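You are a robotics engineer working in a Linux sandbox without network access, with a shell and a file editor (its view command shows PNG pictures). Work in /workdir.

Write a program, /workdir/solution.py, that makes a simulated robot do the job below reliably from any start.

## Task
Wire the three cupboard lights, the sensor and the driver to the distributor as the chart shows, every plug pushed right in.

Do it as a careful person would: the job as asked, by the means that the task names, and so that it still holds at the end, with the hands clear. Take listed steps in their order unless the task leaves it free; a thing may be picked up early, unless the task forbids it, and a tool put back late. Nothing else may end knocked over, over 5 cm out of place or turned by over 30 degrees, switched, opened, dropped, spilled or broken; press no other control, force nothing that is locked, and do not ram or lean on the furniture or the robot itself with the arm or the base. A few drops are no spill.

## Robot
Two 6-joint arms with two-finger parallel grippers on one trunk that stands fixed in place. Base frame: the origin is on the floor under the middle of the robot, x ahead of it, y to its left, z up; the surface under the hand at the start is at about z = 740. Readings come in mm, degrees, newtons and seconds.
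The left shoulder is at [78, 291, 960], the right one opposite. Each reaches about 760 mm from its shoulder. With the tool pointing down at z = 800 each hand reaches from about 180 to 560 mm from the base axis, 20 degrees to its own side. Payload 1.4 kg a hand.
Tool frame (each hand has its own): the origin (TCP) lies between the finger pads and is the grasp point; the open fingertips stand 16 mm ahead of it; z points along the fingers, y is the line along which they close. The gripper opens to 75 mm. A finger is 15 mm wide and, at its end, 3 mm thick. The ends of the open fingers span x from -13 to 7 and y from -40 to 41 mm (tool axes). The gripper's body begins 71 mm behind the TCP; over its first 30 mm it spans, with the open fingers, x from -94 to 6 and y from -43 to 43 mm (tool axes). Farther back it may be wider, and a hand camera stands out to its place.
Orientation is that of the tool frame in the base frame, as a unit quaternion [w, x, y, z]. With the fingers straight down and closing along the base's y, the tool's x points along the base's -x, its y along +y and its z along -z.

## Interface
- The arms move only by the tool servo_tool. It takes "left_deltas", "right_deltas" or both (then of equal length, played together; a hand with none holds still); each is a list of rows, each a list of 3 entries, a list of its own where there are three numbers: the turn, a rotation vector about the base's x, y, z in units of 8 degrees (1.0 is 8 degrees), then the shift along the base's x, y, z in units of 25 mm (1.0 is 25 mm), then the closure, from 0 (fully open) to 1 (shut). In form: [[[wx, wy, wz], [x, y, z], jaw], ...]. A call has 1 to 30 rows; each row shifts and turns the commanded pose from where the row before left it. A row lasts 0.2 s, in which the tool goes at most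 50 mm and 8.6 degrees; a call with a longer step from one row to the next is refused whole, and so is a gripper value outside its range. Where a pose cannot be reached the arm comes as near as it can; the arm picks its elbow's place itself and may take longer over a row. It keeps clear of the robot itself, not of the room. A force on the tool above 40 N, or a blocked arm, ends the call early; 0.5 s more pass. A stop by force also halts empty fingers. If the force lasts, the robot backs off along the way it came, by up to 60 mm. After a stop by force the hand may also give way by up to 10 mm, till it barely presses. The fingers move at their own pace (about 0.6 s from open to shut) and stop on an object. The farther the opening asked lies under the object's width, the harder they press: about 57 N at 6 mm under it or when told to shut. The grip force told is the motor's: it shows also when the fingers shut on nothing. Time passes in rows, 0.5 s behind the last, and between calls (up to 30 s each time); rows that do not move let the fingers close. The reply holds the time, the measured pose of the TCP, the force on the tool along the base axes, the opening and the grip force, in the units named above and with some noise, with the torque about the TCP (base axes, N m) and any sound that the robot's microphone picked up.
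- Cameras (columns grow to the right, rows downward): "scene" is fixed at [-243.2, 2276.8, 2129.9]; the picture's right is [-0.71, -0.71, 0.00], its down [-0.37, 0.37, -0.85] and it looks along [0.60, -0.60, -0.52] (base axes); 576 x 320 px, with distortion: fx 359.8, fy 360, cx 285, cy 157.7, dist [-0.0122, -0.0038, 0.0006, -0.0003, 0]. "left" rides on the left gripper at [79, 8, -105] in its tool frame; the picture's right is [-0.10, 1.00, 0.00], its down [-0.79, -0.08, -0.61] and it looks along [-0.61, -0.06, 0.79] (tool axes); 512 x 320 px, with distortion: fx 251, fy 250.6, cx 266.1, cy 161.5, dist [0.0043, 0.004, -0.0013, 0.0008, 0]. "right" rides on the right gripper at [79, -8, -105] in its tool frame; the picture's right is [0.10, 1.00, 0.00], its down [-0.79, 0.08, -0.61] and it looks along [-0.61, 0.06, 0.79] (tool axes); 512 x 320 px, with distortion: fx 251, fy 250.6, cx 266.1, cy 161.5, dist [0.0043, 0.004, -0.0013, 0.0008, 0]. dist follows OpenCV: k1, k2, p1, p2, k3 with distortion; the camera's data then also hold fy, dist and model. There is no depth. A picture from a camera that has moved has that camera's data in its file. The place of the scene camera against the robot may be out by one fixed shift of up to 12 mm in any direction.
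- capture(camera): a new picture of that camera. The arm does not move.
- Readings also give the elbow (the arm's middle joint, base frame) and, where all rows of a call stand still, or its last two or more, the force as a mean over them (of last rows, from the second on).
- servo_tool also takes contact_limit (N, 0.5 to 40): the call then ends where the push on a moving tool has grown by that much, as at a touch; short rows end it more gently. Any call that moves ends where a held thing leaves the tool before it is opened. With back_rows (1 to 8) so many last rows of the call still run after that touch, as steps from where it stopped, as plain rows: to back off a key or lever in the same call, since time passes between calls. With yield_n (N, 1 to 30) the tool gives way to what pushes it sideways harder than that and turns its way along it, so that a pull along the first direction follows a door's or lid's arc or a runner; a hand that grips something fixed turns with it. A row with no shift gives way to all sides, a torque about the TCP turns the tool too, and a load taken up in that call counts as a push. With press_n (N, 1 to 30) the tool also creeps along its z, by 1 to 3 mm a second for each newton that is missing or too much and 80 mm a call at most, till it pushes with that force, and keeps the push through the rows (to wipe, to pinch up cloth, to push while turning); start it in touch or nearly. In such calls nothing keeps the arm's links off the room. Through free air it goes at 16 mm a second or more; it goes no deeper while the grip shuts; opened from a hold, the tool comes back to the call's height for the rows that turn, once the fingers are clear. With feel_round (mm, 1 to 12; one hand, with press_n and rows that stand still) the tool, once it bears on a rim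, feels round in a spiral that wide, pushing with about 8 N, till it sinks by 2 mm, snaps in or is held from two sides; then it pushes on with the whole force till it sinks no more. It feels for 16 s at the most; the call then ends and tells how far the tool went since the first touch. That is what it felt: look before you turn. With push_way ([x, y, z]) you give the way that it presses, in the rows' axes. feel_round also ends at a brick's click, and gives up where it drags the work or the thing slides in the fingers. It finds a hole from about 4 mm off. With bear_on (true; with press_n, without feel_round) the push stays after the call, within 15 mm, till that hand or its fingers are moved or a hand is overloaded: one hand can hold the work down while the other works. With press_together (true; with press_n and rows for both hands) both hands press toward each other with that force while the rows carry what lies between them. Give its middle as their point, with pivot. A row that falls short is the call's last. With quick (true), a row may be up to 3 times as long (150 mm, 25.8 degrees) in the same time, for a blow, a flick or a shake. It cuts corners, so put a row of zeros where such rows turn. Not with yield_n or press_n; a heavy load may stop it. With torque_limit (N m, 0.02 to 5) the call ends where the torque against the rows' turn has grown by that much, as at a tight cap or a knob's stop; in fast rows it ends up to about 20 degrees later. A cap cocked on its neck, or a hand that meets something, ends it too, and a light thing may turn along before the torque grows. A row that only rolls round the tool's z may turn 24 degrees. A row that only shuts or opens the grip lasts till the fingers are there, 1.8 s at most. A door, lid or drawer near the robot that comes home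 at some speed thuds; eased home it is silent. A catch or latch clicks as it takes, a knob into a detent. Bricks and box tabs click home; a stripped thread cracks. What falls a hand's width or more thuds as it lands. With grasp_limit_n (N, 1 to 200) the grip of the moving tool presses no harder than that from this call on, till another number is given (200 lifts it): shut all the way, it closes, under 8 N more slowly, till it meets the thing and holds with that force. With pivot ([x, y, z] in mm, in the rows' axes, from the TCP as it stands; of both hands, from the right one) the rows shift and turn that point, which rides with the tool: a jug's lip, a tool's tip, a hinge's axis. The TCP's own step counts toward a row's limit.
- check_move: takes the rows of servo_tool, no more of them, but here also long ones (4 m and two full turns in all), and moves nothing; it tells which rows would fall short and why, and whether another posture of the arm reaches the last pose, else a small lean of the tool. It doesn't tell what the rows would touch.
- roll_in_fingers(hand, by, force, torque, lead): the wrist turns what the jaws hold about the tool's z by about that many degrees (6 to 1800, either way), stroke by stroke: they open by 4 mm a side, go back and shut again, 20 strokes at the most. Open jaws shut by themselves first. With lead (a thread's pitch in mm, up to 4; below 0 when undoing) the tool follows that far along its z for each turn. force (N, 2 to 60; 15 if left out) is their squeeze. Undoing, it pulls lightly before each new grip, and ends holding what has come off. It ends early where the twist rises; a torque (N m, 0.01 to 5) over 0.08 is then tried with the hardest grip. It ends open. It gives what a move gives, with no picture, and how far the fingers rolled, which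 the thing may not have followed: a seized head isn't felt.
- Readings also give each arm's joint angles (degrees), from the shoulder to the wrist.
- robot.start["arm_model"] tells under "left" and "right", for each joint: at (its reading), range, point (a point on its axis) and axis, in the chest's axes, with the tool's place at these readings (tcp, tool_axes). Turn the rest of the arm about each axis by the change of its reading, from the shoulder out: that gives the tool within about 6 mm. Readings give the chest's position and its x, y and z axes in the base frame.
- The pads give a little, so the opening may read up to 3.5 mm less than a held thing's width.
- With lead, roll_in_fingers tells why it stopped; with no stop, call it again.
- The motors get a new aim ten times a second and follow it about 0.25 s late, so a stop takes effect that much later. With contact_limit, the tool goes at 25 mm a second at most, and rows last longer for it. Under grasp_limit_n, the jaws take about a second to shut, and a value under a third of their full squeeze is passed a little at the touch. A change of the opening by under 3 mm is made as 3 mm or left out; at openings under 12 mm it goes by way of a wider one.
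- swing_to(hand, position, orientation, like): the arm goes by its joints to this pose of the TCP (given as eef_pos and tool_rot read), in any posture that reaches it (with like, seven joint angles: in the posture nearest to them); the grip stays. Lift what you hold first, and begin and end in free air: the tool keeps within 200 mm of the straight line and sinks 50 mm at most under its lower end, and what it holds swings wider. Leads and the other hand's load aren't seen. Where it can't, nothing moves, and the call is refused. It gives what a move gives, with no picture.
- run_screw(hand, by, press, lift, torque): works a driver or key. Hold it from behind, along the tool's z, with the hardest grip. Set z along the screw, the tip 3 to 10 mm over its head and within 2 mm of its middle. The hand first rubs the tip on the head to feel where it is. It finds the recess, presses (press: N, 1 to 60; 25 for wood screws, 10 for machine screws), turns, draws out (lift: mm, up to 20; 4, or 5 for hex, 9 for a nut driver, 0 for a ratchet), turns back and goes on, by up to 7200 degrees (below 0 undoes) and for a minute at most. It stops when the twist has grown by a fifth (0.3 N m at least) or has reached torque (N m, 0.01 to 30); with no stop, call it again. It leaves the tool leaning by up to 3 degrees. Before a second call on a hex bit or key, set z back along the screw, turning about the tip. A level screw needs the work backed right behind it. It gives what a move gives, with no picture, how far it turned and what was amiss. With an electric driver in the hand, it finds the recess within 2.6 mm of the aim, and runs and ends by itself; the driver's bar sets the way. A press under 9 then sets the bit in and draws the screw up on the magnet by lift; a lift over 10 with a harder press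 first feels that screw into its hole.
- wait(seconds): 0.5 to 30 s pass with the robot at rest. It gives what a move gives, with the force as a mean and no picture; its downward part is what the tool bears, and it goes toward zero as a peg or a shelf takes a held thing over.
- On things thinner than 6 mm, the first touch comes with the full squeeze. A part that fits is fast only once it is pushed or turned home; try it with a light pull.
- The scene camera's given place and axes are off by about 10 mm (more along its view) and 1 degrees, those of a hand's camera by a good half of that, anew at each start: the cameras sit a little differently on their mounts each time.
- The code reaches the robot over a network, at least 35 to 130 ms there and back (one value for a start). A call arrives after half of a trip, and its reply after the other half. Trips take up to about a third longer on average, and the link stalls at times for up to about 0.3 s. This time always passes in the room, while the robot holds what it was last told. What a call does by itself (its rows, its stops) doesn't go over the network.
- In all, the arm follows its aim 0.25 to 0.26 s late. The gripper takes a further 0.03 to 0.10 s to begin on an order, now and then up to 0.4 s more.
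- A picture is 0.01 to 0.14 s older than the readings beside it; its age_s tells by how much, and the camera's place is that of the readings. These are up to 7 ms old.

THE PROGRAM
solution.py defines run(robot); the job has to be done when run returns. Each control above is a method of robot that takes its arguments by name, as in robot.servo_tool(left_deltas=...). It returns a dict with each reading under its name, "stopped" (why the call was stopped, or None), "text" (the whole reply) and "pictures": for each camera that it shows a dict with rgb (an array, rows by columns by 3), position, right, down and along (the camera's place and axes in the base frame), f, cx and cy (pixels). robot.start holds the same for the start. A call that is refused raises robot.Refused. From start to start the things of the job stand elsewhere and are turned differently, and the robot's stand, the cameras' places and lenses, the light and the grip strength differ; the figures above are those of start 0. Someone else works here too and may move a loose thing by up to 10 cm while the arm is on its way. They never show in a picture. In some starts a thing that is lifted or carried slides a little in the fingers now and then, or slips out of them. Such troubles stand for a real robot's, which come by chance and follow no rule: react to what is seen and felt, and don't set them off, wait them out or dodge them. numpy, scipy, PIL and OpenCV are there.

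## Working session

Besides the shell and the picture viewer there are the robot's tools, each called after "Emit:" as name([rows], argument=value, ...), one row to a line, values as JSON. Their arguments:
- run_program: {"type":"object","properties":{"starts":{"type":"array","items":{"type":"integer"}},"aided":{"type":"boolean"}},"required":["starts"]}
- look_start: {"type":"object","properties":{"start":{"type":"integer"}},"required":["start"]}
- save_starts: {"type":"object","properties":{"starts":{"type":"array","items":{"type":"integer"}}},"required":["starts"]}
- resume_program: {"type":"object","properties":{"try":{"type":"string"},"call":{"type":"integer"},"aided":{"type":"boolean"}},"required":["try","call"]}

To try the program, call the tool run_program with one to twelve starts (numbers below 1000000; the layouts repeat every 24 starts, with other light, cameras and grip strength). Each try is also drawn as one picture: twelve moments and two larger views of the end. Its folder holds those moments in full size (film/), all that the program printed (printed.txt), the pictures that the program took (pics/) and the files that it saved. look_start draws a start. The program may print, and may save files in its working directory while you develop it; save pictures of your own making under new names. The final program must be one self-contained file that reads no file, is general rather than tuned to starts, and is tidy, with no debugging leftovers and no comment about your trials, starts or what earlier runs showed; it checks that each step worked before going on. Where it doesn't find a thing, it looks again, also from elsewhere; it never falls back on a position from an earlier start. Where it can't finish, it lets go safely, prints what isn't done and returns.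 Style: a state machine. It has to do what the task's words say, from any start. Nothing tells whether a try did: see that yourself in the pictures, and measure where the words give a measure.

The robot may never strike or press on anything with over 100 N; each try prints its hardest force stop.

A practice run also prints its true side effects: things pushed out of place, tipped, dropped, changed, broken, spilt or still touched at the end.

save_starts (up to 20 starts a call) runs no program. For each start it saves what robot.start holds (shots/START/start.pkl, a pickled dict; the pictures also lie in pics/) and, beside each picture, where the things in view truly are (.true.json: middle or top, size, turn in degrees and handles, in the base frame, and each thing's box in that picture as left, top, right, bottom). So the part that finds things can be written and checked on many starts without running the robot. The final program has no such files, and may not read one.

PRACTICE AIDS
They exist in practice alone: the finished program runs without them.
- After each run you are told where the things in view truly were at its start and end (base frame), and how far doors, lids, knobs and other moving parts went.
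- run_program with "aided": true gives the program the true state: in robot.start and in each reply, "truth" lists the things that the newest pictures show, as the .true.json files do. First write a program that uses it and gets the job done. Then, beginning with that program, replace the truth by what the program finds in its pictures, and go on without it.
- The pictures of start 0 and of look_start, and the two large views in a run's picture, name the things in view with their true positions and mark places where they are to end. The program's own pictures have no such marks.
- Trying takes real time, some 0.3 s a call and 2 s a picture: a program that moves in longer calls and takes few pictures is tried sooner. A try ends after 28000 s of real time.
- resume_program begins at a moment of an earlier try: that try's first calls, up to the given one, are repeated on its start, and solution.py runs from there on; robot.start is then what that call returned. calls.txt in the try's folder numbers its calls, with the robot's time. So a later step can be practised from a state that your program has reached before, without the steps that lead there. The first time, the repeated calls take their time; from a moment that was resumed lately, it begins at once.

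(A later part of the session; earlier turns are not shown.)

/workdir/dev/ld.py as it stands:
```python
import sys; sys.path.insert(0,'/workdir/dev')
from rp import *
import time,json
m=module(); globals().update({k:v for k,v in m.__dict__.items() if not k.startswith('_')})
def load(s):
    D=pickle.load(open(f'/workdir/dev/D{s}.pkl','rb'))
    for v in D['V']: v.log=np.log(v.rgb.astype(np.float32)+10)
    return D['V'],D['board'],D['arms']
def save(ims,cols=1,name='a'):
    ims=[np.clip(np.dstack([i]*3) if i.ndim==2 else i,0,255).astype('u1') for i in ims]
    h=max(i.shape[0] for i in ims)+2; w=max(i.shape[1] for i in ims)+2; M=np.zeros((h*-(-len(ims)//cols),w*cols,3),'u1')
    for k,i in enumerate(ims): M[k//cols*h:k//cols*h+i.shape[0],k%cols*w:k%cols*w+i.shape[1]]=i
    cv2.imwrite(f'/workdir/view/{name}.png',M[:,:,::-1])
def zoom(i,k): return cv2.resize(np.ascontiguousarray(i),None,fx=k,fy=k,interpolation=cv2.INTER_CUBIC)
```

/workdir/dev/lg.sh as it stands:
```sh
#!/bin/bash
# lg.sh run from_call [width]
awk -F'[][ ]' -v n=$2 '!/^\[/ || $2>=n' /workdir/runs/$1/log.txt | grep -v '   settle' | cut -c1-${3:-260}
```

```bash
cd /workdir; dev/lg.sh 025_start98 160 200 | grep -v 'scan \|margin' | head -70; cat runs/025_start98/printed.txt; ls runs/025_start98
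```

```text
[160 231s] inspect [(array([9.74, 4.82, 0.  ]), -1.0, 2.04, 1.17)]
[160 231s] plan white [-106.  -69.] -102 to 48.0 left cost 0.5 z [ 0.56  0.   -0.83]   along -3 roll 0 goal None
[160 231s] == PICK
[166 239s] down [1.69 0.41 6.5 ] [ 1.8 -0.3  5.6]
[166 239s] TROUBLE PICK something lies under the fingers
[166 239s] == RECOVER
[168 242s] == SCAN
[185 264s] == CHOOSE
[185 264s] plan white [-109.  -58.] -103 to 48.0 left cost 0.9 z [ 0.44  0.   -0.9 ]   along -7 roll 0 goal None
[185 264s] == INSPECT
[189 274s] inspect [(array([8.65, 4.73, 0.  ]), 2.5, 2.08, 1.28)]
[189 274s] plan white [-106.  -68.] -100 to 48.0 left cost 1.0 z [ 0.44  0.   -0.9 ]   along -7 roll 0 goal None
[189 274s] == PICK
[193 280s] down [ 0.04 -0.34  5.15] [0.  1.5 3.1]
[196 283s] TROUBLE PICK something lies under the fingers
[196 283s] == RECOVER
[198 286s] == SCAN
[215 307s] == CHOOSE
[215 307s] plan white [-109.  -58.] -101 to 48.0 left cost 1.1 z [ 0.44  0.   -0.9 ]   along 2 roll 0 goal None
[215 307s] == INSPECT
[219 318s] inspect [(array([10.22,  5.17,  0.  ]), -4.0, 2.06, 0.82)]
[219 318s] plan white [-105.  -69.] -105 to 48.0 left cost 1.4 z [ 0.56  0.   -0.83]   along 2 roll 0 goal None
[219 318s] == PICK
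[223 324s] down [0.75 0.55 5.01] [-1.4  2.4  3. ]
[226 327s] TROUBLE PICK something lies under the fingers
[226 327s] == RECOVER
[228 330s] == SCAN
[245 351s] == CHOOSE
[245 351s] plan white [-108.  -58.] -101 to 48.0 left cost 2.8 z [ 0.44  0.   -0.9 ]   along -3 roll 0 goal None
[245 351s] == INSPECT
[249 362s] inspect [(array([9.24, 4.35, 0.  ]), 0.0, 2.09, 1.32)]
[249 362s] plan white [-106.  -68.] -101 to 48.0 left cost 3.0 z [ 0.44  0.   -0.9 ]   along -3 roll 0 goal None
[249 362s] == PICK
[254 369s] down [ 1.17 -0.04  6.95] [-1.3  1.3  3.4]
[254 369s] TROUBLE PICK something lies under the fingers
[254 369s] == RECOVER
[256 372s] == SCAN
[273 394s] == CHOOSE
[273 394s] plan white [-108.  -58.] -103 to 48.0 left cost 3.4 z [ 0.44  0.   -0.9 ]   along -7 roll 0 goal None
[273 394s] == INSPECT
[277 404s] inspect [(array([9.14, 4.83, 0.  ]), 2.5, 2.08, 1.25)]
[277 404s] plan white [-105.  -68.] -100 to 48.0 left cost 3.5 z [ 0.44  0.   -0.9 ]   along -7 roll 0 goal None
[277 404s] == PICK
[281 411s] down [-0.45 -0.76  5.41] [0.4 0.1 3.9]
[284 414s] TROUBLE PICK something lies under the fingers
[284 414s] == RECOVER
[286 417s] == SCAN
[303 438s] == CHOOSE
[303 438s] plan white [-108.  -58.] -100 to 48.0 left cost 3.6 z [ 0.44  0.   -0.9 ]   along 2 roll 0 goal None
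[303 438s] == INSPECT
[307 448s] inspect [(array([9.36, 4.74, 0.  ]), -4.0, 1.99, 0.89)]
[307 448s] plan white [-105.  -68.] -104 to 48.0 left cost 3.8 z [ 0.56  0.   -0.83]   along 2 roll 0 goal None
[307 448s] == PICK
[312 455s] down [1.29 0.74 5.13] [ 1.2 -0.8  3.6]
[315 458s] TROUBLE PICK something lies under the fingers
[315 458s] == RECOVER
[317 461s] == SCAN
[334 483s] == CHOOSE
[334 483s] plan white [-108.  -58.] -101 to 48.0 left cost 5.3 z [ 0.44  0.   -0.9 ]   along -3 roll 0 goal None
[334 483s] == INSPECT
[338 504s] inspect [(array([10.18,  4.68,  0.  ]), -1.0, 2.03, 1.19)]
[338 504s] plan white [-105.  -69.] -102 to 48.0 left cost 5.5 z [ 0.56  0.   -0.83]   along -3 roll 0 goal None
[338 504s] == PICK
[342 520s] down [ 0.87 -0.35  6.52] [-0.5  1.   2.5]
[345 523s] TROUBLE PICK something lies under the fingers
[345 523s] == RECOVER
[347 526s] == SCAN
[364 548s] == CHOOSE
[364 548s] plan white [-108.  -58.] -101 to 48.0 left cost 5.9 z [ 0.44  0.   -0.9 ]   along -7 roll 0 goal None
[364 548s] == INSPECT
Could not pick up the plug: something lies under the fingers.
Could not pick up the plug: something lies under the fingers.
Could not pick up the plug: something lies under the fingers.
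Could not pick up the plug: something lies under the fingers.
Could not pick up the plug: something lies under the fingers.
Could not pick up the plug: something lies under the fingers.
Could not pick up the plug: something lies under the fingers.
Could not pick up the plug: something lies under the fingers.
Could not pick up the plug: something lies under the fingers.
Not done: these plugs are not right in: white, white, white, white, white, white, black, black, red.
calls.pkl
calls.txt
film
film.png
log.txt
pics
printed.txt
snaps.pkl
solution.py
views.pkl
```

```bash
cd /workdir; cat src/d_motion.py src/b_arm.py
```

```text
# ----------------------------------------------------------------------------------------------------------------
# Motion: straight paths, and the joints' friction taken out by feed-forward and by closing the loop
# ----------------------------------------------------------------------------------------------------------------

FRICTION = vec(0.22, 0.65, 0.52, 0.45, 0.36, 0.33)
STICKINESS = vec(0.12, 0.17, 0.28, 0.22, 0.13, 0.15)
STIFFNESS = vec(80.0, 80.0, 80.0, 10.0, 10.0, 10.0)  # N m per radian
MOST_LAG = np.degrees(1.0 / STIFFNESS) + FRICTION  # a nudge leans on what it may touch with 1 N m at the most
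MOST_ROWS, ROW_TURN = 30, 7.0
CRUISE = TABLE + 90.0
SNAG = 14.0  # N
GAZE = vec(-0.39, 0.0, 0.92)  # in the tool frame: where the camera sees past the fingers


class Trouble(Exception):
    """A step did not work out."""


class Rig:
    """Moves the arms and takes their pictures."""

    def __init__(self, robot):
        self.robot = robot
        self.arms = [Arm(robot.start, hand) for hand in HANDS]
        self.parked, self.heard = set(), ""

    @staticmethod
    def rows_between(arm, start, end, shift, angle):
        """How many rows of so long a shift or so wide an angle lead from one posture to another."""
        (a, a_tool), (b, b_tool) = arm.chain.forward(start)[:2], arm.chain.forward(end)[:2]
        return max(norm(b - a) / shift, math.degrees(norm(rotvec_of(b_tool @ a_tool.T))) / angle, 1e-6)

    def play(self, arm, aims, **limits):
        """Commands these motor angles, one to a row. Returns why the rows ended early, if they did."""
        steps = zip(np.vstack([arm.aim, aims]), aims)
        aims = [q for a, b in steps for q in np.linspace(a, b, 2 + int(self.rows_between(arm, a, b, 46.0, 8.2)))[1:]]
        for first in range(0, len(aims), MOST_ROWS):
            part = np.vstack([arm.aim, aims[first:first + MOST_ROWS]])
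            poses = [arm.chain.forward(q)[:2] for q in part]
            rows = [[(np.degrees(rotvec_of(tool @ last_tool.T)) / 8.0).tolist(), ((tcp - last) / 25.0).tolist(), arm.jaw]
                    for (last, last_tool), (tcp, tool) in zip(poses, poses[1:])]
            try:
                reply = self.robot.servo_tool(**{arm.hand + "_deltas": rows}, **limits)
            except self.robot.Refused as refusal:
                raise Trouble(f"a move was refused: {refusal}") from refusal
            arm.aim = part[-1]
            for each in self.arms:
                each.read(reply)
            self.heard += str(reply.get("heard") or "")
            stopped = reply["stopped"] or ("out of reach" if "out of reach" in reply["text"] else None)
            if stopped and "the measured one" in stopped:
                arm.aim = arm.q.copy()
            elif stopped:
                line = np.vstack([np.linspace(a, b, 20) for a, b in zip(part, part[1:])])
                arm.aim = line[norm(line - arm.q, 1).argmin()]
            if stopped:
                return stopped
        return None

    def path(self, arm, poses, speed):
        """Motor angles, a row apart, that lead on straight lines by way of these poses of the tool to the last one."""
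        knots, rows = [arm.q], [0.0]
        for number, (tcp, tool) in enumerate(poses, 1):
            start, (goal, miss) = knots[-1], arm.solve(tcp, tool)
            if miss > (3.0 if number == len(poses) else 30.0):
                raise Trouble(f"the {arm.hand} hand cannot reach {np.round(tcp).tolist()}")
            origin = arm.true_pose(start)[0]
            for part in np.linspace(0, 1, 2 + int(norm(tcp - origin) / 25 + np.abs(goal - start).max() / 12))[1:]:
                q = start + part * (goal - start)
                at, rot = origin + part * (tcp - origin), arm.true_pose(q)[1]
                straight, miss = arm.solve(at, rot, q)
                if part < 1.0 and arm.evasion(straight).any():
                    straight, miss = arm.solve(at + arm.evasion(straight), rot, q)
                knots.append(straight if miss < 1.0 else q)
                rows.append(rows[-1] + self.rows_between(arm, *knots[-2:], speed, ROW_TURN))
        pace = np.cumsum([0.5] + [1.0] * math.ceil(rows[-1] - 1.3) + [0.55, 0.25])
        return np.transpose([np.interp(pace / pace[-1] * rows[-1], rows, joint) for joint in np.transpose(knots)])

    def follow(self, arm, path, **limits):
        """Plays a path with each joint's aim ahead of it by that joint's friction."""
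        way, aims = np.clip((arm.aim - arm.q) / FRICTION, -1, 1), []
        for before, q in zip(np.vstack([arm.q, path]), path):
            way = np.clip(way + (q - before) / 0.06, -1, 1)
            aims.append(q + FRICTION * way)
        stopped = self.play(arm, aims, **limits)
        if not stopped:
            drift = arm.aim - arm.q - FRICTION * way
            arm.aim = arm.aim - drift * (0.2 if np.abs(drift).max() < 1.2 else 1.0)
        return stopped

    def move(self, arm, *poses, speed=38.0):
        """Goes through these poses of the tool, in free air."""
        stopped = self.follow(arm, self.path(arm, poses, speed))
        if stopped:
            raise Trouble(f"the {arm.hand} arm was stopped: {stopped}")

    def tow(self, arm, *poses, speed):
        """Goes through these poses among the leads, and back the way it came if one of them holds the hand."""
        path, done, halts = self.path(arm, poses, speed), 0, 0
        while self.follow(arm, path[done:], contact_limit=SNAG):
            reached = norm(path - arm.q, 1).argmin()
            done, halts = reached, halts + 1 if reached <= done + 1 else 1
            note("   halt", done, len(path), arm.force)  #DBG
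            if halts > 1:
                self.follow(arm, path[done::-1])
                raise Trouble(f"a lead holds the {arm.hand} hand back")

    def settle(self, arm, tcp, tool, tolerance, axes, tip=FINGERTIP, nudges=10):
        """Nudges the joints that promise most until a point of the tool is in place, along the given axes."""
        scale = np.diag(1.0 / vec(tolerance)) @ axes.T
        for attempt in range(nudges + 1):
            at, rot = arm.true_pose()
            points, joints = arm.chain.forward(arm.q)[2:]
            error = vec(scale @ (tcp + tool @ tip - at - rot @ tip), np.degrees(rotvec_of(tool @ rot.T)) / 2.5)
            note("   settle", attempt, error.round(1))  #DBG
            if norm(error) < 1.0 + 0.06 * attempt or attempt == nudges:
                return norm(error) < 2.0
            effect = np.vstack([scale @ np.radians(np.cross(joints, at + rot @ tip - points)).T, joints.T / 2.5])
            plans = []
            for used in itertools.product((0.0, 1.0), repeat=6):
                part = effect * used
                step = np.linalg.solve(part.T @ part + 0.05 * np.eye(6), part.T @ error)
                plans.append((3.0 * norm(error - part @ step) ** 2 + norm(part * STICKINESS) ** 2, step))
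            step = min(plans[1:], key=lambda plan: plan[0])[1]
            way, lag = np.sign(step) * (np.abs(step) > 0.01), arm.aim - arm.q
            lag = np.where(way, way * np.maximum(0.8 * FRICTION, way * lag), np.clip(lag, -FRICTION / 2, FRICTION / 2))
            aim = arm.q + step + np.clip(lag, -MOST_LAG, MOST_LAG)
            if self.play(arm, np.linspace(arm.aim, aim, 3 + int(np.abs(step).max()))[1:]):
                return False

    def loaded(self, arm, tool, tip, force):
        """The motor angles that hold a point of the tool where it is, in these axes and against this force."""
        at, rot = arm.true_pose()
        q = arm.solve(at + (rot - tool) @ tip, tool, arm.q)[0]
        at, rot, points, axes = arm.chain.forward(q)
        return q + np.degrees(np.cross(axes, (at + rot @ tip - points) / 1000.0) @ force / STIFFNESS)

    def ramp(self, arm, *aims, pace=2.5):
        """Leads the motors' aims evenly through these angles, by so many degrees a row at the most."""
        rows = [arm.aim]
        for aim in aims:
            rows += list(np.linspace(rows[-1], aim, 2 + int(np.abs(aim - rows[-1]).max() / pace))[1:])
        return self.play(arm, rows[1:])

    def grip(self, arm, gap):
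        """Opens or shuts the fingers where they are."""
        arm.set_gap(gap)
        self.play(arm, [arm.aim] * 3)

    def squeeze(self, arm, force):
        self.play(arm, [arm.aim] * 2, grasp_limit_n=force)

    def travel(self, arm, tcp, tool):
        """Goes to a pose by way of the cruising height."""
        at, rot = arm.true_pose()
        over = vec(tcp[:2], max(tcp[2], CRUISE))
        way = [(vec(at[:2], CRUISE), rot)] if at[2] < CRUISE - 10.0 else []
        self.parked.discard(arm)
        self.move(arm, *way, (over, tool))
        if tcp[2] < CRUISE:
            self.move(arm, (tcp, tool), speed=20.0)

    def park(self, arm):
        if arm not in self.parked:
            self.travel(arm, vec(230.0, 430.0 * arm.side, 1000.0), tool_axes(30.0 * arm.side))
            self.parked.add(arm)

    def reach(self, arm, tcp, tool):
        """Goes to a pose after the other arm has made room."""
        self.park(self.arms[1 - self.arms.index(arm)])
        self.travel(arm, tcp, tool)

    def look(self, arm):
        picture = self.robot.capture(camera=arm.hand)["pictures"][arm.hand]
        arm.read_picture(picture)
        return View(picture, arm)

    def behold(self, arms, point, heading, tilt, distance):
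        """A view of a point from as near to this direction as one of the arms gets, or None."""
        for swing, lean in sorted(itertools.product((0, -20, 20, -45, 45), (0, 12, -10, 25, 40)), key=norm):
            tool = tool_axes(heading + swing, tilt + lean)
            for arm in arms:
                tcp = point - tool @ (arm.eye + distance * GAZE)
                if tcp[2] > BOX_TOP + 25.0 and arm.strain(tcp, tool) < math.inf:
                    self.reach(arm, tcp, tool)
                    return self.look(arm)
        return None
# ----------------------------------------------------------------------------------------------------------------
# The arm: kinematics, a model of how the hand truly lies, and motion
# ----------------------------------------------------------------------------------------------------------------

JOINTS = [0, 1, 3, 4, 5, 6]
# The model's unknowns: joint offsets, sag under gravity, turn and distance of the camera, height of the stand.
OFFSET, SAG, CAMERA_TURN, CAMERA_RANGE, STAND = slice(0, 6), slice(6, 10), slice(10, 13), 13, 14
MODEL_MEAN = vec(0.0, -0.7, 0.3, np.zeros(3), 0.3, 0.1, 2.0, 3.5, np.zeros(3), 1.7, 1.3)
MODEL_SPREAD = vec(0.8, 0.6, 0.6, 2.0, 2.0, 2.0, 0.1, 0.15, 0.4, 1.0, [0.4] * 3, 1.0, 1.0)
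GEAR_PLAY = vec(0.18, 0.07, 0.0, 0.0, 0.05, 0.04)
SHOULDER_ROOM, STRAIGHT_ELBOW, FULL_GAP = 190.0, 20.0, 75.0
PLATFORM = vec(215.0, 0.0, 885.0)  # the camera has to stay ahead of this edge or above it


class Chain:
    """The kinematics of one arm, as its motors read it."""

    def __init__(self, start, hand):
        model = start["arm_model"][hand]
        chest, axes = vec(start["chest position"]), nearest_rotation(np.transpose(start["chest axes"]))
        self.at, self.range = vec(model["at"])[JOINTS], np.array(model["range"], float)[JOINTS]
        self.points = np.array(model["point"], float)[JOINTS] @ axes.T + chest
        self.axes = np.array(model["axis"], float)[JOINTS] @ axes.T
        self.axes /= norm(self.axes, 1)[:, None]
        self.tcp = axes @ vec(model["tcp"]) + chest
        self.tool = axes @ nearest_rotation(np.transpose(model["tool_axes"]))

    def forward(self, q):
        """The tool's place and axes, and a point on each joint's axis with that axis."""
        rot, shift = np.eye(3), np.zeros(3)
        points, axes = np.empty((6, 3)), np.empty((6, 3))
        for j, angle in enumerate(np.radians(q - self.at)):
            points[j], axes[j] = rot @ self.points[j] + shift, rot @ self.axes[j]
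            rot = rot @ turn(self.axes[j] * angle)
            shift = points[j] - rot @ self.points[j]
        return rot @ self.tcp + shift, rot @ self.tool, points, axes

    def guess(self, tcp, tool):
        """The first posture, swung toward this place and with the hand turned to these axes."""
        swing = wrap(heading_of(tcp - self.points[0]) - heading_of(self.tcp - self.points[0]))
        spin = heading_of(tool[:, 1]) - heading_of(self.tool[:, 1]) - swing
        return wrap(self.at + vec(swing, np.zeros(4), spin) * self.axes[:, 2])

    def inverse(self, tcp, tool, guess=None):
        """The joint angles nearest to guess for this pose, and by how much they miss it."""
        q, miss = self.guess(tcp, tool) if guess is None else vec(guess), np.inf
        for _ in range(40):
            at, rot, points, axes = self.forward(q)
            error = vec(tcp - at, 200.0 * rotvec_of(tool @ rot.T))
            miss, before = norm(error), miss
            if miss < 0.02 or abs(before - miss) < 0.002 * miss:
                break
            jacobian = np.vstack([np.einsum("jab,jb->aj", skew(axes), at - points), 200.0 * axes.T])
            step = np.degrees(jacobian.T @ np.linalg.solve(jacobian @ jacobian.T + 25.0 * np.eye(6), error))
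            q = np.clip(q + step * min(1.0, 20.0 / np.abs(step).max()), self.range[:, 0], self.range[:, 1])
        return q, miss

    def load(self, q):
        """The torque of gravity on each joint, in units of the hand's weight at 300 mm."""
        tcp, tool, points, axes = self.forward(q)
        masses = ((1, (points[1] + points[2]) / 2, 1.0), (2, (points[2] + points[3]) / 2, 0.8), (3, points[3], 0.4),
                  (5, tcp + tool @ [-15.0, 0.0, -110.0], 1.0))
        torque = np.zeros(6)
        for last, centre, mass in masses:
            arm = centre - points[:last + 1]
            torque[:last + 1] += mass * (axes[:last + 1, 1] * arm[:, 0] - axes[:last + 1, 0] * arm[:, 1])
        return torque / 300.0


class Arm:
    """What is known about one arm: its readings, the pose last commanded and the model of its errors."""

    def __init__(self, start, hand):
        self.hand, self.side = hand, 1.0 if hand == "left" else -1.0
        self.chain = Chain(start, hand)
        self.model = MODEL_MEAN.copy()
        self.aim = None
        self.read(start)
        self.aim = self.q.copy()
        self.jaw = 0.0
        picture = start["pictures"][hand]
        tcp, tool = self.chain.forward(self.q)[:2]
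        self.lens_axes = nearest_rotation(tool.T @ np.transpose([picture[k] for k in ("right", "down", "along")]))
        self.eye = self.told_eye = tool.T @ (vec(picture["position"]) - tcp)
        self.hand_margin = 22

    def read(self, reply):
        joints = vec(reply[self.hand + "_joint angles"])[JOINTS]
        tcp, tool = vec(reply[self.hand + "_eef_pos"]), from_quaternion(reply[self.hand + "_tool_rot"])
        at, rot, points, axes = self.chain.forward(joints)
        jacobian = np.vstack([np.einsum("jab,jb->aj", skew(axes), at - points) / 0.15, axes.T / 0.0012])
        error = vec((tcp - at) / 0.15, rotvec_of(tool @ rot.T) / 0.0012)
        self.q = joints + np.degrees(np.linalg.solve(jacobian.T @ jacobian + np.eye(6) / 0.0008 ** 2,
                                                     jacobian.T @ error))
        self.gap, self.force = float(reply[self.hand + "_finger_gap"]), vec(reply[self.hand + "_ft_force"])

    def read_picture(self, picture):
        """Takes the posture from the camera's place, since the arm creeps on for a moment after a move."""
        tool = nearest_rotation(np.transpose([picture[k] for k in ("right", "down", "along")])) @ self.lens_axes.T
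        self.q = self.chain.inverse(vec(picture["position"]) - tool @ self.told_eye, tool, self.q)[0]

    def set_gap(self, gap):
        """Sets the opening that the fingers take in the next move."""
        self.jaw = float(np.clip(1.0 - gap / FULL_GAP, 0.0, 1.0))

    def posture(self):
        return self.q - GEAR_PLAY * np.tanh(4.0 * (self.aim - self.q))

    def bend(self, q):
        """How far the links stand from the angles that their motors read."""
        return self.model[OFFSET] + vec(0.0, self.model[SAG], 0.0) * self.chain.load(q)

    def true_pose(self, q=None):
        q = self.posture() if q is None else q
        tcp, tool = self.chain.forward(q + self.bend(q))[:2]
        return tcp + UP * self.model[STAND], tool

    def solve(self, tcp, tool, guess=None):
        """The motor angles that truly give this pose, and by how much they miss it."""
        links, miss = self.chain.inverse(tcp - UP * self.model[STAND], tool, guess)
        return links - self.bend(links - self.bend(links)), miss

    def evasion(self, q):
        """The shortest shift that takes the camera off the robot's own platform in this posture."""
        tcp, tool = self.chain.forward(q)[:2]
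        ahead, _, up = np.maximum(PLATFORM - tcp - tool @ self.told_eye, 0.0)
        return vec(ahead, 0, 0) if ahead < up else vec(0, 0, up)

    def strain(self, tcp, tool):
        """A cost for a pose that grows near the joints' ends and as the arm stretches; infinite out of reach."""
        q, miss = self.solve(tcp, tool)
        spare = min((q - self.chain.range[:, 0]).min(), (self.chain.range[:, 1] - q).min(), q[2] - STRAIGHT_ELBOW)
        if miss > 0.5 or spare < 2.0 or self.evasion(q).any():
            return math.inf
        shoulder, wrist = self.chain.forward(q)[2][[0, 5]]
        if min(norm((tcp - shoulder)[:2]), norm((wrist - shoulder)[:2])) < SHOULDER_ROOM:
            return math.inf
        return 5.0 / spare + max(STRAIGHT_ELBOW + 40.0 - q[2], 0.0) / 20.0

    def camera(self):
        """The camera's place and axes in the tool frame; it is turned about the fingertips, which it sees."""
        spin, lever = turn(np.radians(self.model[CAMERA_TURN])), self.eye - FINGERTIP
        return FINGERTIP + spin @ lever * (1.0 + self.model[CAMERA_RANGE] / norm(lever)), spin @ self.lens_axes

    def camera_jacobian(self, view):
        """How the camera shifts (mm) and turns (radians) with each unknown of the model."""
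        points, axes = self.chain.forward(view.posture + self.bend(view.posture))[2:]
        unit = math.radians(1.0)
        jacobian = np.zeros((6, len(self.model)))
        jacobian[:, OFFSET] = unit * np.hstack([np.cross(axes, view.eye - points), axes]).T
        jacobian[:, SAG] = jacobian[:, 1:5] * self.chain.load(view.posture)[1:5]
        lever = view.eye - view.tcp - view.tool @ FINGERTIP
        jacobian[:, CAMERA_TURN] = unit * np.hstack([np.cross(view.tool.T, lever), view.tool.T]).T
        jacobian[:3, CAMERA_RANGE] = lever / norm(lever)
        jacobian[2, STAND] = 1.0
        return jacobian
```

```bash
cd /workdir; sed -n 155,170p runs/025_start98/calls.txt | cut -c1-200; G=0.8 python3 dev/pic.py 025_start98 2 2 160 189 148 150; cat dev/lr.py
```

```text
155 222.9 s capture
156 224.5 s servo_tool
157 224.6 s capture
158 229.5 s servo_tool
159 230.7 s servo_tool
160 230.7 s capture
161 232.4 s servo_tool
162 234.0 s servo_tool
163 235.4 s servo_tool
164 236.3 s servo_tool
165 237.3 s servo_tool
166 239.0 s servo_tool
167 240.2 s servo_tool
168 242.1 s servo_tool
169 246.5 s servo_tool
170 246.6 s capture
"""lr: R=Run(name): .board .arms .view(call) .groups() of consecutive scans"""
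exec(open('/workdir/dev/ld.py').read())
import re
class Run:
    def __init__(s,name):
        s.d='/workdir/runs/'+name; s.name=name; s.start,s.calls=m._history(s.d); s.D=pickle.load(open(s.d+'/views.pkl','rb')); s.board=Board(*s.D['board'])
        s.arms=[Arm(s.start,h) for h in HANDS]
        for a in s.arms: a.__dict__.update(s.D['arms'][a.hand])
        s.log=open(s.d+'/log.txt').read().splitlines()
    def view(s,k):
        v=View.__new__(View); v.__dict__.update(s.D['views'][k]); v.arm=s.arms[HANDS.index(v.hand)]; v._open=None
        v.rgb=cv2.imread(s.calls[k-1][2]['pictures'][v.hand]['file'])[:,:,::-1].copy(); v.log=np.log(v.rgb.astype(np.float32)+10); return v
    def states(s,name):
        """lists of capture calls within each visit of that state"""
        marks=[(int(l[1:].split()[0]),l.split('== ')[1].strip()) for l in s.log if '] == ' in l]+[(10**6,'')]
        return [g for (a,n),(b,_) in zip(marks,marks[1:]) if n==name and (g:=[k for k in s.D['views'] if a<k<=b])]
def outline(im,v,p,colour,k=1,off=(0,0)):
    pts=np.column_stack(v.project(p.place(*BODY.T))); pts=(pts-off+.5)*k-.5
    for i,j in itertools.combinations(range(8),2):
        if (BODY[i]!=BODY[j]).sum()==1 and (BODY[i,2]>0 or BODY[j,2]>0): cv2.line(im,np.int32(pts[i]*8),np.int32(pts[j]*8),colour,1,cv2.LINE_AA,3)
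    a=(np.column_stack(v.project(p.place(np.array([13,13+PIN[p.colour]]))))-off+.5)*k-.5; cv2.line(im,np.int32(a[0]*8),np.int32(a[1]*8),colour,1,cv2.LINE_AA,3)
```

View /workdir/view/a.png

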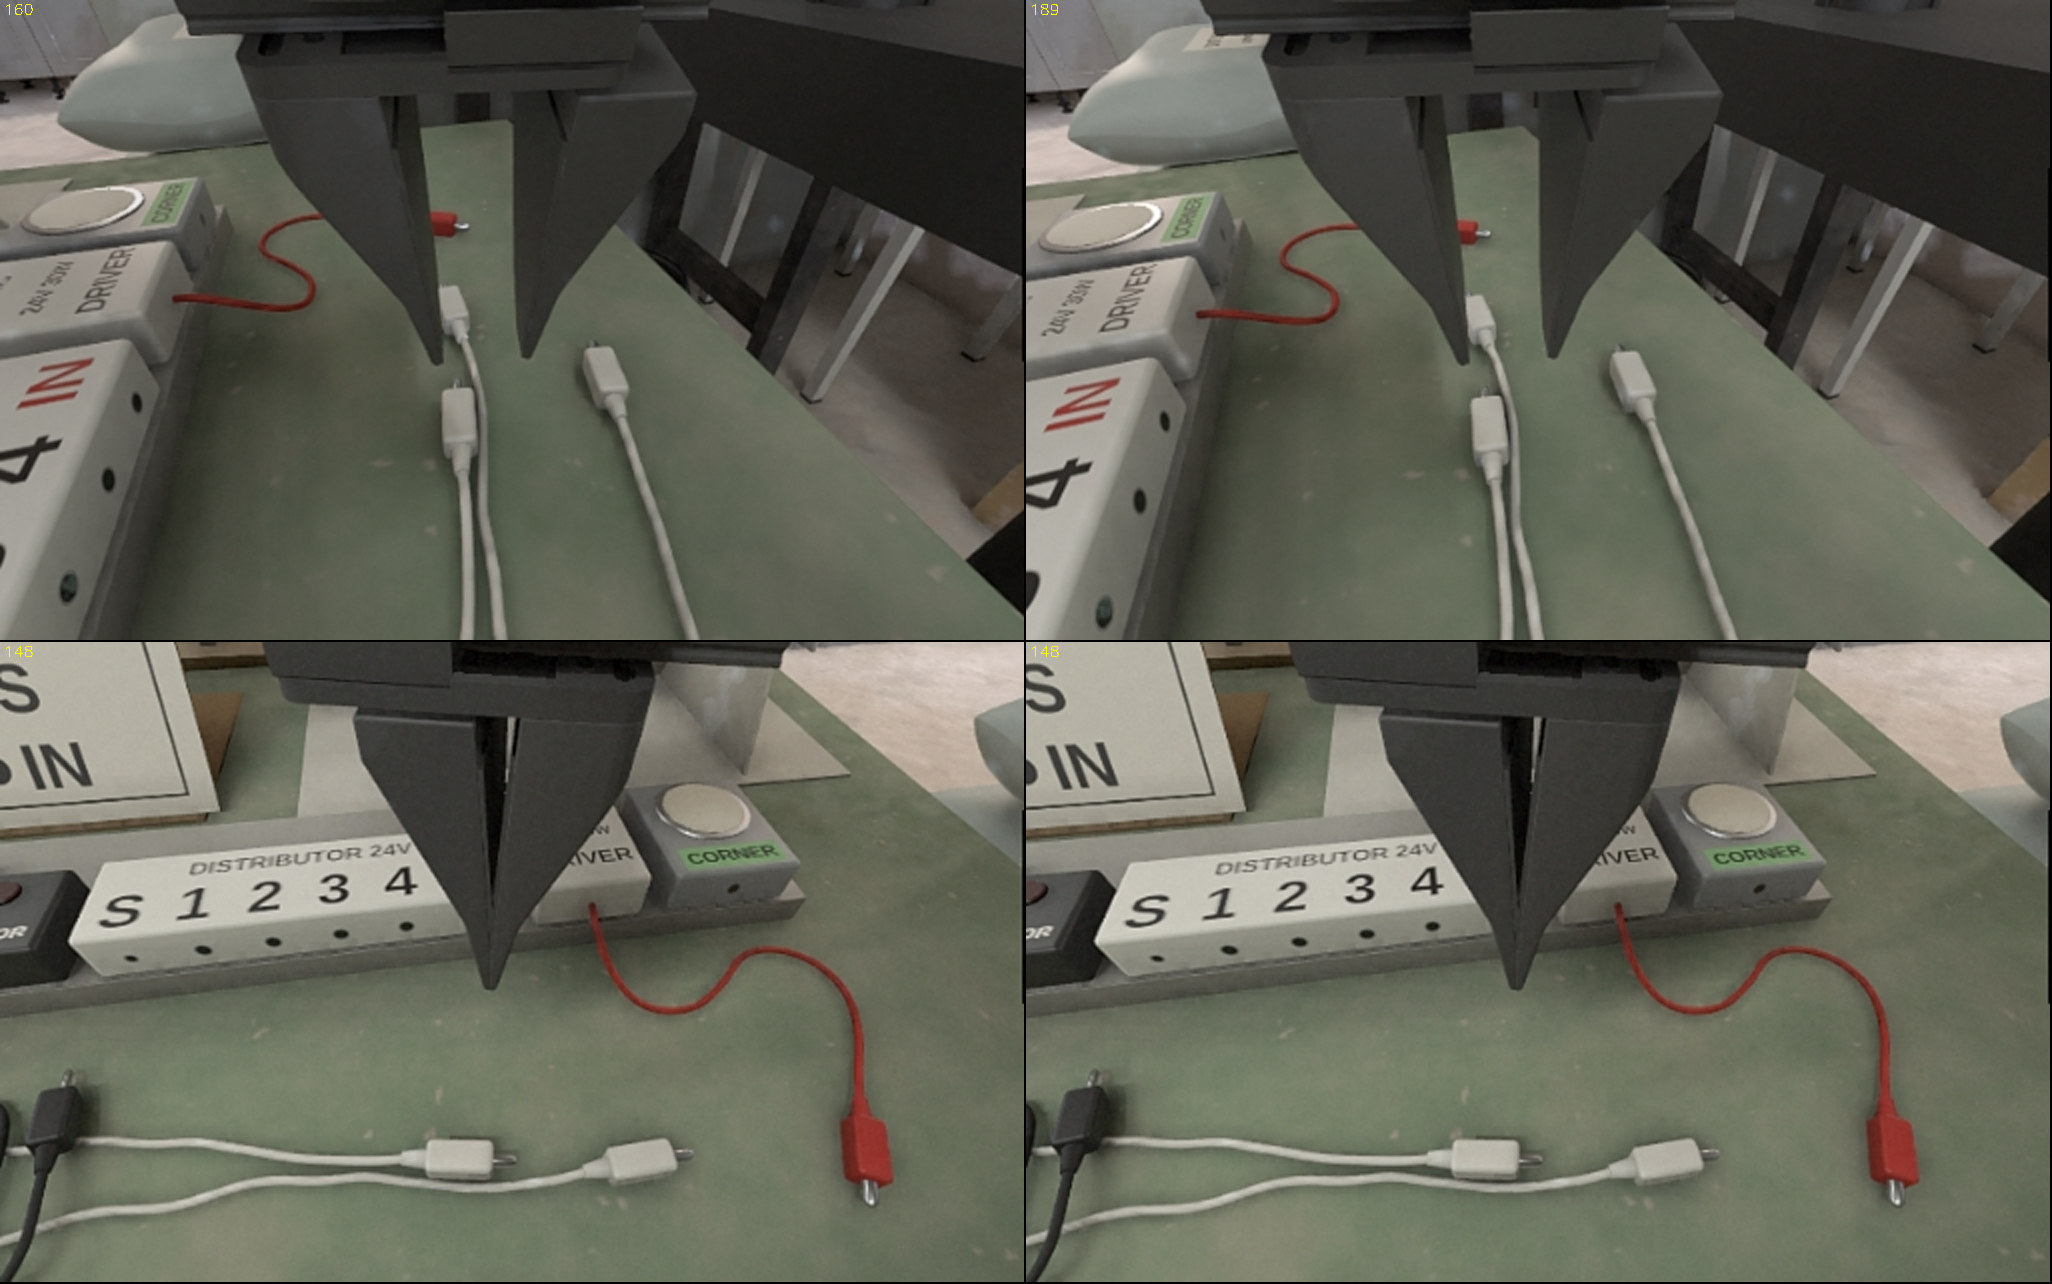

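```bash
cd /workdir; cat src/c_calibration.py; sed -n 95,213p src/a_geometry.py
```

```text
# ----------------------------------------------------------------------------------------------------------------
# Calibration: the cameras' mounts from the fingertips, the arms' models from marks seen in several pictures
# ----------------------------------------------------------------------------------------------------------------

TIP_HALF_THICKNESS = 1.8
BOX_TOP = TABLE + 44.0
SLACK_SPREAD = vec([0.5] * 3, [math.radians(0.12)] * 3)
WORK_AREA = Grid((840, 620, TABLE), (-1, 0, 0), (0, -1, 0), (700, 1240))


def find_mount(arm, views):
    """Moves the arm's camera to where both open fingertips are seen as they are. Tells whether they were found."""
    view, zoom = views[-1], 4
    brightest = np.max([v.rgb.mean(2, dtype=np.float32) for v in views], 0)
    tips = np.array([FINGERTIP + [0, side * (view.gap / 2 + TIP_HALF_THICKNESS), 0] for side in (-1, 1)])
    pixels = []
    for u, v in zip(*view.project(view.tcp + tips @ view.tool.T)):
        corner = np.array([int(u) - 36, int(v) - 36])
        patch = cv2.resize(brightest[corner[1]:corner[1] + 90, corner[0]:corner[0] + 72], None, fx=zoom, fy=zoom,
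                           interpolation=cv2.INTER_CUBIC)
        dark = np.percentile(patch[-10 * zoom:], 10)
        light = min(np.percentile(patch[:14 * zoom], 5), dark + 70.0)
        labels = ndimage.label(patch < 0.5 * (dark + light))[0]
        bottom = labels[-1][labels[-1] > 0]
        if light < dark + 20 or not len(bottom):
            return False
        rows, columns = np.nonzero(labels == np.bincount(bottom).argmax())
        top = rows.min()
        if top < 6 * zoom or not 4 * zoom < np.sum(rows == top + 3 * zoom) < 12 * zoom:
            return False
        pixels.append(corner + (np.array([columns[rows <= top + zoom].mean(), top - 0.5]) + 0.5) / zoom - 0.5)
    rays = np.c_[view.undistort(pixels), np.ones(2)] @ arm.lens_axes.T
    across = [np.eye(3) - np.outer(ray, ray) / (ray @ ray) for ray in rays]
    eye = np.linalg.solve(sum(across), sum(a @ tip for a, tip in zip(across, tips)))
    note('tips', np.round(pixels, 1).tolist(), eye - arm.told_eye, [norm(a @ (tip - eye)).round(2) for a, tip in zip(across, tips)])  #DBG
    if norm(eye - arm.told_eye) > 20 or max(norm(a @ (tip - eye)) for a, tip in zip(across, tips)) > 1.5:
        return False
    arm.eye, arm.hand_margin = eye, 4
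    return True


class Marks:
    """The distinct spots in one picture: specks on the table and print on the boxes."""

    def __init__(self, view):
        self.view = view
        grid = WORK_AREA
        points = grid.points()[::4, ::4]
        near = view.sample(points)[1] & (norm(points - view.eye, 2) < 2.6 * (view.eye[2] - TABLE))
        self.pixels, self.places = np.zeros((0, 2)), np.zeros((0, 3))
        self.looks, self.on_table = np.zeros((0, 128), np.float32), np.zeros(0, bool)
        if near.sum() < 100:
            return
        (top, bottom), (left, right) = [4 * np.array([index.min(), index.max()]) for index in np.nonzero(near)]
        grid = Grid(grid.place(top, left), grid.down, grid.right, (bottom - top + 1, right - left + 1))
        points = grid.points()
        colour, seen = view.sample(points, blur(view.log, 0.6))
        seen &= norm(points - view.eye, 2) < 2.6 * (view.eye[2] - TABLE)
        weight = seen.astype(np.float32)
        grey = colour.mean(2)
        relief = (grey - masked_blur(grey, weight, 10)) * weight
        image = np.uint8(128 + 127 * np.tanh(4 * relief))
        table = shrink(table_mask(colour, seen) & (np.abs(blur(relief, 2)) < 0.15), 6)
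        sift = cv2.SIFT_create(0, 3, 0.015, 8, 1.6)
        found = {spot.pt: spot for spot in sift.detect(image, shrink(seen, 4).astype(np.uint8)) if spot.size < 12}
        ranked = sorted(found.values(), key=lambda spot: -spot.response)
        plain = [spot for spot in ranked if table[int(spot.pt[1]), int(spot.pt[0])]][:250]
        spots = plain + [spot for spot in ranked if not table[int(spot.pt[1]), int(spot.pt[0])]][:200]
        if not spots:
            return
        for spot in spots:
            spot.angle = 0
        spots, self.looks = sift.compute(image, spots)
        columns, rows = np.transpose([spot.pt for spot in spots]) - 0.25
        self.on_table = table[rows.astype(int), columns.astype(int)]
        self.places = grid.place(rows, columns)
        self.pixels = np.column_stack(view.project(self.places))

    def match(self, other):
        """Index pairs of the spots that both pictures show."""
        pairs = []
        if min(len(self.looks), len(other.looks)) < 8:
            return pairs
        for height, on_table in ((0.0, True), (BOX_TOP - TABLE, False)):
            mine, theirs = [np.flatnonzero(marks.on_table == on_table) for marks in (self, other)]
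            if min(len(mine), len(theirs)) < 8:
                continue
            a, b = [marks.view.on_plane(marks.pixels[index], UP * (TABLE + height))[:, :2]
                    for marks, index in ((self, mine), (other, theirs))]
            first, second = self.looks[mine], other.looks[theirs]
            unlike = (first ** 2).sum(1)[:, None] + (second ** 2).sum(1) - 2 * first @ second.T
            unlike[norm(a[:, None] - b, 2) > 55] = 1e7
            best = unlike.argmin(1)
            least, next_least = np.partition(unlike, 1, axis=1)[:, :2].T
            good = np.flatnonzero((least < 0.72 * next_least) & (least < 280 ** 2)
                                  & (unlike.argmin(0)[best] == np.arange(len(mine))))
            if len(good) < 7:
                continue
            mapping, agree = cv2.estimateAffine2D(a[good], b[best[good]], ransacReprojThreshold=2.5)
            if mapping is not None and agree.sum() >= 6 and np.abs(mapping[:, :2] - np.eye(2)).max() < 0.2:
                good = good[agree.ravel() > 0]
                pairs += zip(mine[good], theirs[best[good]])
        return pairs


def table_mask(colour, seen):
    """Where a rectified picture shows the green top of the table."""
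    smooth = masked_blur(colour, seen.astype(np.float32), 3)
    green = greenness(smooth)
    return seen & (green > 0.5 * np.percentile(green[seen], 80)) & (green > 0.03) & (smooth.mean(2) > 3.9)


class Survey:
    """Fits both arms' models so that all pictures agree on where the marks are (bundle adjustment)."""

    def __init__(self, arms):
        self.arms, self.marks, self.links = list(arms), [], []

    def add(self, view):
        marks = Marks(view)
        start = np.cumsum([0] + [len(m.pixels) for m in self.marks])
        for other, first in zip(self.marks, start):
            self.links += [(start[-1] + mine, first + theirs) for mine, theirs in marks.match(other)]
        self.marks.append(marks)

    def tracks(self):
        """For each sighting of a mark seen more than once: its picture, its mark, its ray and whether on the table."""
        views = np.repeat(np.arange(len(self.marks)), [len(m.pixels) for m in self.marks])
        graph = sparse.coo_matrix((np.ones(len(self.links)), np.transpose(self.links)), shape=(len(views),) * 2)
        labels = csgraph.connected_components(graph, directed=False)[1]
        keep = np.bincount(labels)[labels] > 1
        rays = np.vstack([m.view.undistort(m.pixels) for m in self.marks if len(m.pixels)])
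        on_table = np.concatenate([m.on_table for m in self.marks])
        return views[keep], np.unique(labels[keep], return_inverse=True)[1], rays[keep], on_table[keep]

    def fit(self, rounds=14, tolerance=16.0):
        """Returns how many sightings agree with the fit for each arm."""
        if not self.links:
            return [0] * len(self.arms)
        views = [m.view for m in self.marks]
        which, mark, rays, on_table = self.tracks()
        count, size = np.bincount(mark), len(MODEL_MEAN)
        flat = np.bincount(mark, on_table) > 0
        height = np.where(flat, TABLE, BOX_TOP)
        eyes, axes = np.array([v.eye for v in views])[which], np.array([v.axes for v in views])[which]
        way = np.einsum("nij,nj->ni", axes, np.c_[rays, np.ones(len(rays))])
        hits = eyes + way * ((height[mark] - eyes[:, 2]) / way[:, 2])[:, None]
        places = np.column_stack([np.bincount(mark, hits[:, k]) / count for k in range(3)])
        owner = np.array([self.arms.index(v.arm) for v in views])
        shared = size * len(self.arms)
        stiffness = vec(np.tile(MODEL_SPREAD, len(self.arms)), np.tile(SLACK_SPREAD, len(views))) ** -2.0
        for step in range(rounds):
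            scale = max(0.6, tolerance * 0.7 ** step)
            eyes, axes = np.array([v.eye for v in views])[which], np.array([v.axes for v in views])[which]
            offset = places[mark] - eyes
            local = np.einsum("nji,nj->ni", axes, offset)
            focal = views[0].lens[0, 0]
            error = focal * (local[:, :2] / local[:, 2:] - rays)
            weight = 1.0 / (0.5 * np.sqrt(1 + (norm(error, 1) / scale) ** 2))
            by_local = np.concatenate([np.broadcast_to(np.eye(2), (len(rays), 2, 2)),
                                       -(local[:, :2] / local[:, 2:])[..., None]], 2)
            by_place = (weight * focal / local[:, 2])[:, None, None] * by_local @ axes.transpose(0, 2, 1)
            by_camera = np.concatenate([-by_place, by_place @ skew(offset)], 2)
            by_model = by_camera @ np.array([v.arm.camera_jacobian(v) for v in views])[which]
            cameras = sparse.hstack([block_rows(by_model, owner[which], len(self.arms)),
                                     block_rows(by_camera, which, len(views))]).tocsr()
            points = block_rows(by_place, mark, len(count))
            error = error * weight[:, None]
            lifted = places[:, 2] - height
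            hold = np.where(flat, 0.4 ** -2.0 / (1 + (lifted / scale) ** 2), 15.0 ** -2.0)
            blocks = np.tile(np.eye(3) * 1e-6, (len(count), 1, 1))
            np.add.at(blocks, mark, by_place.transpose(0, 2, 1) @ by_place)
            blocks[:, 2, 2] += hold
            inverse = sparse.block_diag(np.linalg.inv(blocks), format="csr")
            pull = points.T @ error.ravel() + np.outer(hold * lifted, UP).ravel()
            mixed = cameras.T @ points
            strain = vec(*[arm.model - MODEL_MEAN for arm in self.arms], *[v.slack for v in views])
            normal = (cameras.T @ cameras - mixed @ inverse @ mixed.T).toarray() + np.diag(stiffness)
            change = -np.linalg.solve(normal, cameras.T @ error.ravel() + stiffness * strain - mixed @ (inverse @ pull))
            places -= (inverse @ (pull + mixed.T @ change)).reshape(-1, 3)
            for arm, part in zip(self.arms, change[:shared].reshape(-1, size)):
                arm.model += part
            for view, part in zip(views, change[shared:].reshape(-1, 6)):
                view.slack += part
                view.update()
        agree = norm(error, 1) / weight < 1.0
        self.debug = dict(places=places, flat=flat, count=count, agree=np.bincount(which, agree, len(views)), err=norm(error, 1) / weight)  #DBG
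        return [int(agree[owner[which] == k].sum()) for k in range(len(self.arms))]


def block_rows(blocks, columns, count):
    """A sparse matrix with one of these blocks in each block row, in the given block column."""
    return sparse.bsr_matrix((blocks, columns, np.arange(len(blocks) + 1)),
                             shape=(len(blocks) * blocks.shape[1], count * blocks.shape[2])).tocsr()
def disc(radius):
    return cv2.getStructuringElement(cv2.MORPH_ELLIPSE, (2 * radius + 1, 2 * radius + 1))


def grow(mask, radius):
    return cv2.dilate(mask.astype(np.uint8), disc(radius)) > 0


def shrink(mask, radius):
    return cv2.erode(mask.astype(np.uint8), disc(radius)) > 0


def lookup(image, u, v):
    """Bilinear samples of an image at any number of places."""
    shape, count = np.shape(u), np.size(u)
    padded = np.zeros((2, -(-count // 1024) * 1024), np.float32)
    padded[0, :count], padded[1, :count] = np.ravel(u), np.ravel(v)
    values = cv2.remap(image, *padded.reshape(2, -1, 1024), cv2.INTER_LINEAR, borderMode=cv2.BORDER_REPLICATE)
    return values.reshape((-1,) + image.shape[2:])[:count].reshape(shape + image.shape[2:])


class Grid:
    """A raster on a plane: cell [row, column] lies at origin + step * (row * down + column * right)."""

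    def __init__(self, origin, down, right, shape, step=1.0):
        self.origin, self.down, self.right = vec(origin), vec(down), vec(right)
        self.shape, self.step = shape, step

    def place(self, row, column):
        return self.origin + self.step * (np.multiply.outer(row, self.down) + np.multiply.outer(column, self.right))

    def points(self):
        return self.place(*np.indices(self.shape))

    def cell(self, points):
        offset = (points - self.origin) / self.step
        return offset @ self.down, offset @ self.right


# The finger as (z, front x, thickness) in the tool frame, from its end to the gripper's body.
FINGER = ((16.0, -5.5, 2.5), (-12.0, -31.0, 7.5), (-36.0, -53.0, 16.0), (-52.0, -80.0, 22.0), (-62.0, -94.0, 22.0))
FINGER_BACK = 6.5
FINGERTIP = np.array([FINGER_BACK, 0.0, FINGER[0][0]])


def finger_slices(gap):
    """The corners of the convex pieces of both fingers and of the gripper's body, in the tool frame."""
    pieces = [np.array([(x, side * (gap / 2 + y), z) for z, front, thick in pair
                        for x in (front, FINGER_BACK) for y in (0.0, thick)])
              for side in (-1, 1) for pair in zip(FINGER, FINGER[1:])]
    half = max(45.0, gap / 2 + 22.0)
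    return pieces + [np.array(list(itertools.product((-94.0, 7.0), (-half, half), (-57.0, -80.0))))]


class View:
    """A picture of a hand's camera with the arm's posture and the best estimate of where the camera was."""

    def __init__(self, picture, arm):
        self.arm, self.gap, self.posture = arm, arm.gap, arm.posture()
        self.rgb = np.ascontiguousarray(picture["rgb"])
        self.log = np.log(self.rgb.astype(np.float32) + 10.0)
        self.lens = np.array([[picture["f"], 0, picture["cx"]], [0, picture.get("fy", picture["f"]), picture["cy"]],
                              [0, 0, 1.0]])
        self.dist = vec(picture.get("dist", np.zeros(5)))
        self.slack = np.zeros(6)
        self.update()

    def update(self):
        """Places the tool and the camera by the arm's model and this picture's own correction."""
        tcp, axes = self.arm.true_pose(self.posture)
        eye, lens_axes = self.arm.camera()
        spin = turn(self.slack[3:])
        self.tool = spin @ axes
        self.eye, self.axes = tcp + axes @ eye + self.slack[:3], self.tool @ lens_axes
        self.tcp = self.eye - self.tool @ eye
        self._open = None

    def project(self, points):
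        local = (points - self.eye) @ self.axes
        depth = np.maximum(local[..., 2], 1.0)
        x, y = np.clip(local[..., 0] / depth, -3, 3), np.clip(local[..., 1] / depth, -3, 3)
        k1, k2, p1, p2, k3 = self.dist
        r2 = np.minimum(x * x + y * y, 2.0)
        radial = 1 + r2 * (k1 + r2 * (k2 + r2 * k3))
        u = self.lens[0, 0] * (x * radial + 2 * p1 * x * y + p2 * (r2 + 2 * x * x)) + self.lens[0, 2]
        v = self.lens[1, 1] * (y * radial + p1 * (r2 + 2 * y * y) + 2 * p2 * x * y) + self.lens[1, 2]
        return np.where(local[..., 2] > 1.0, u, -1e3), v

    def undistort(self, pixels):
        return cv2.undistortPoints(np.reshape(pixels, (-1, 1, 2)).astype(float), self.lens, self.dist).reshape(-1, 2)

    def on_plane(self, pixels, point, normal=UP):
        """Where the rays through these pixels meet a plane."""
        flat = self.undistort(pixels)
        rays = np.c_[flat, np.ones(len(flat))] @ self.axes.T
        return self.eye + rays * (((point - self.eye) @ normal) / (rays @ normal))[:, None]

    def hand_mask(self):
        mask = np.zeros(self.rgb.shape[:2], np.uint8)
        for piece in finger_slices(self.gap):
            corners = np.column_stack(self.project(self.tcp + piece @ self.tool.T))
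            cv2.fillConvexPoly(mask, cv2.convexHull(np.round(corners * 8).astype(np.int32)), 1, shift=3)
        return mask

    def open_mask(self):
        """1 where the picture shows the room and 0 on the hand itself and at the rim."""
        if self._open is None:
            self._open = (~grow(self.hand_mask(), self.arm.hand_margin)).astype(np.float32)
            self._open[[0, -1]] = self._open[:, [0, 1, -1]] = 0.0
        return self._open

    def sample(self, points, image=None):
        """The colours (logarithmic, unless another image is given) at these points and whether they are in view."""
        u, v = self.project(points)
        return lookup(self.log if image is None else image, u, v), lookup(self.open_mask(), u, v) > 0.99


def greenness(log_rgb):
    return log_rgb[..., 1] - 0.5 * (log_rgb[..., 0] + log_rgb[..., 2])
```

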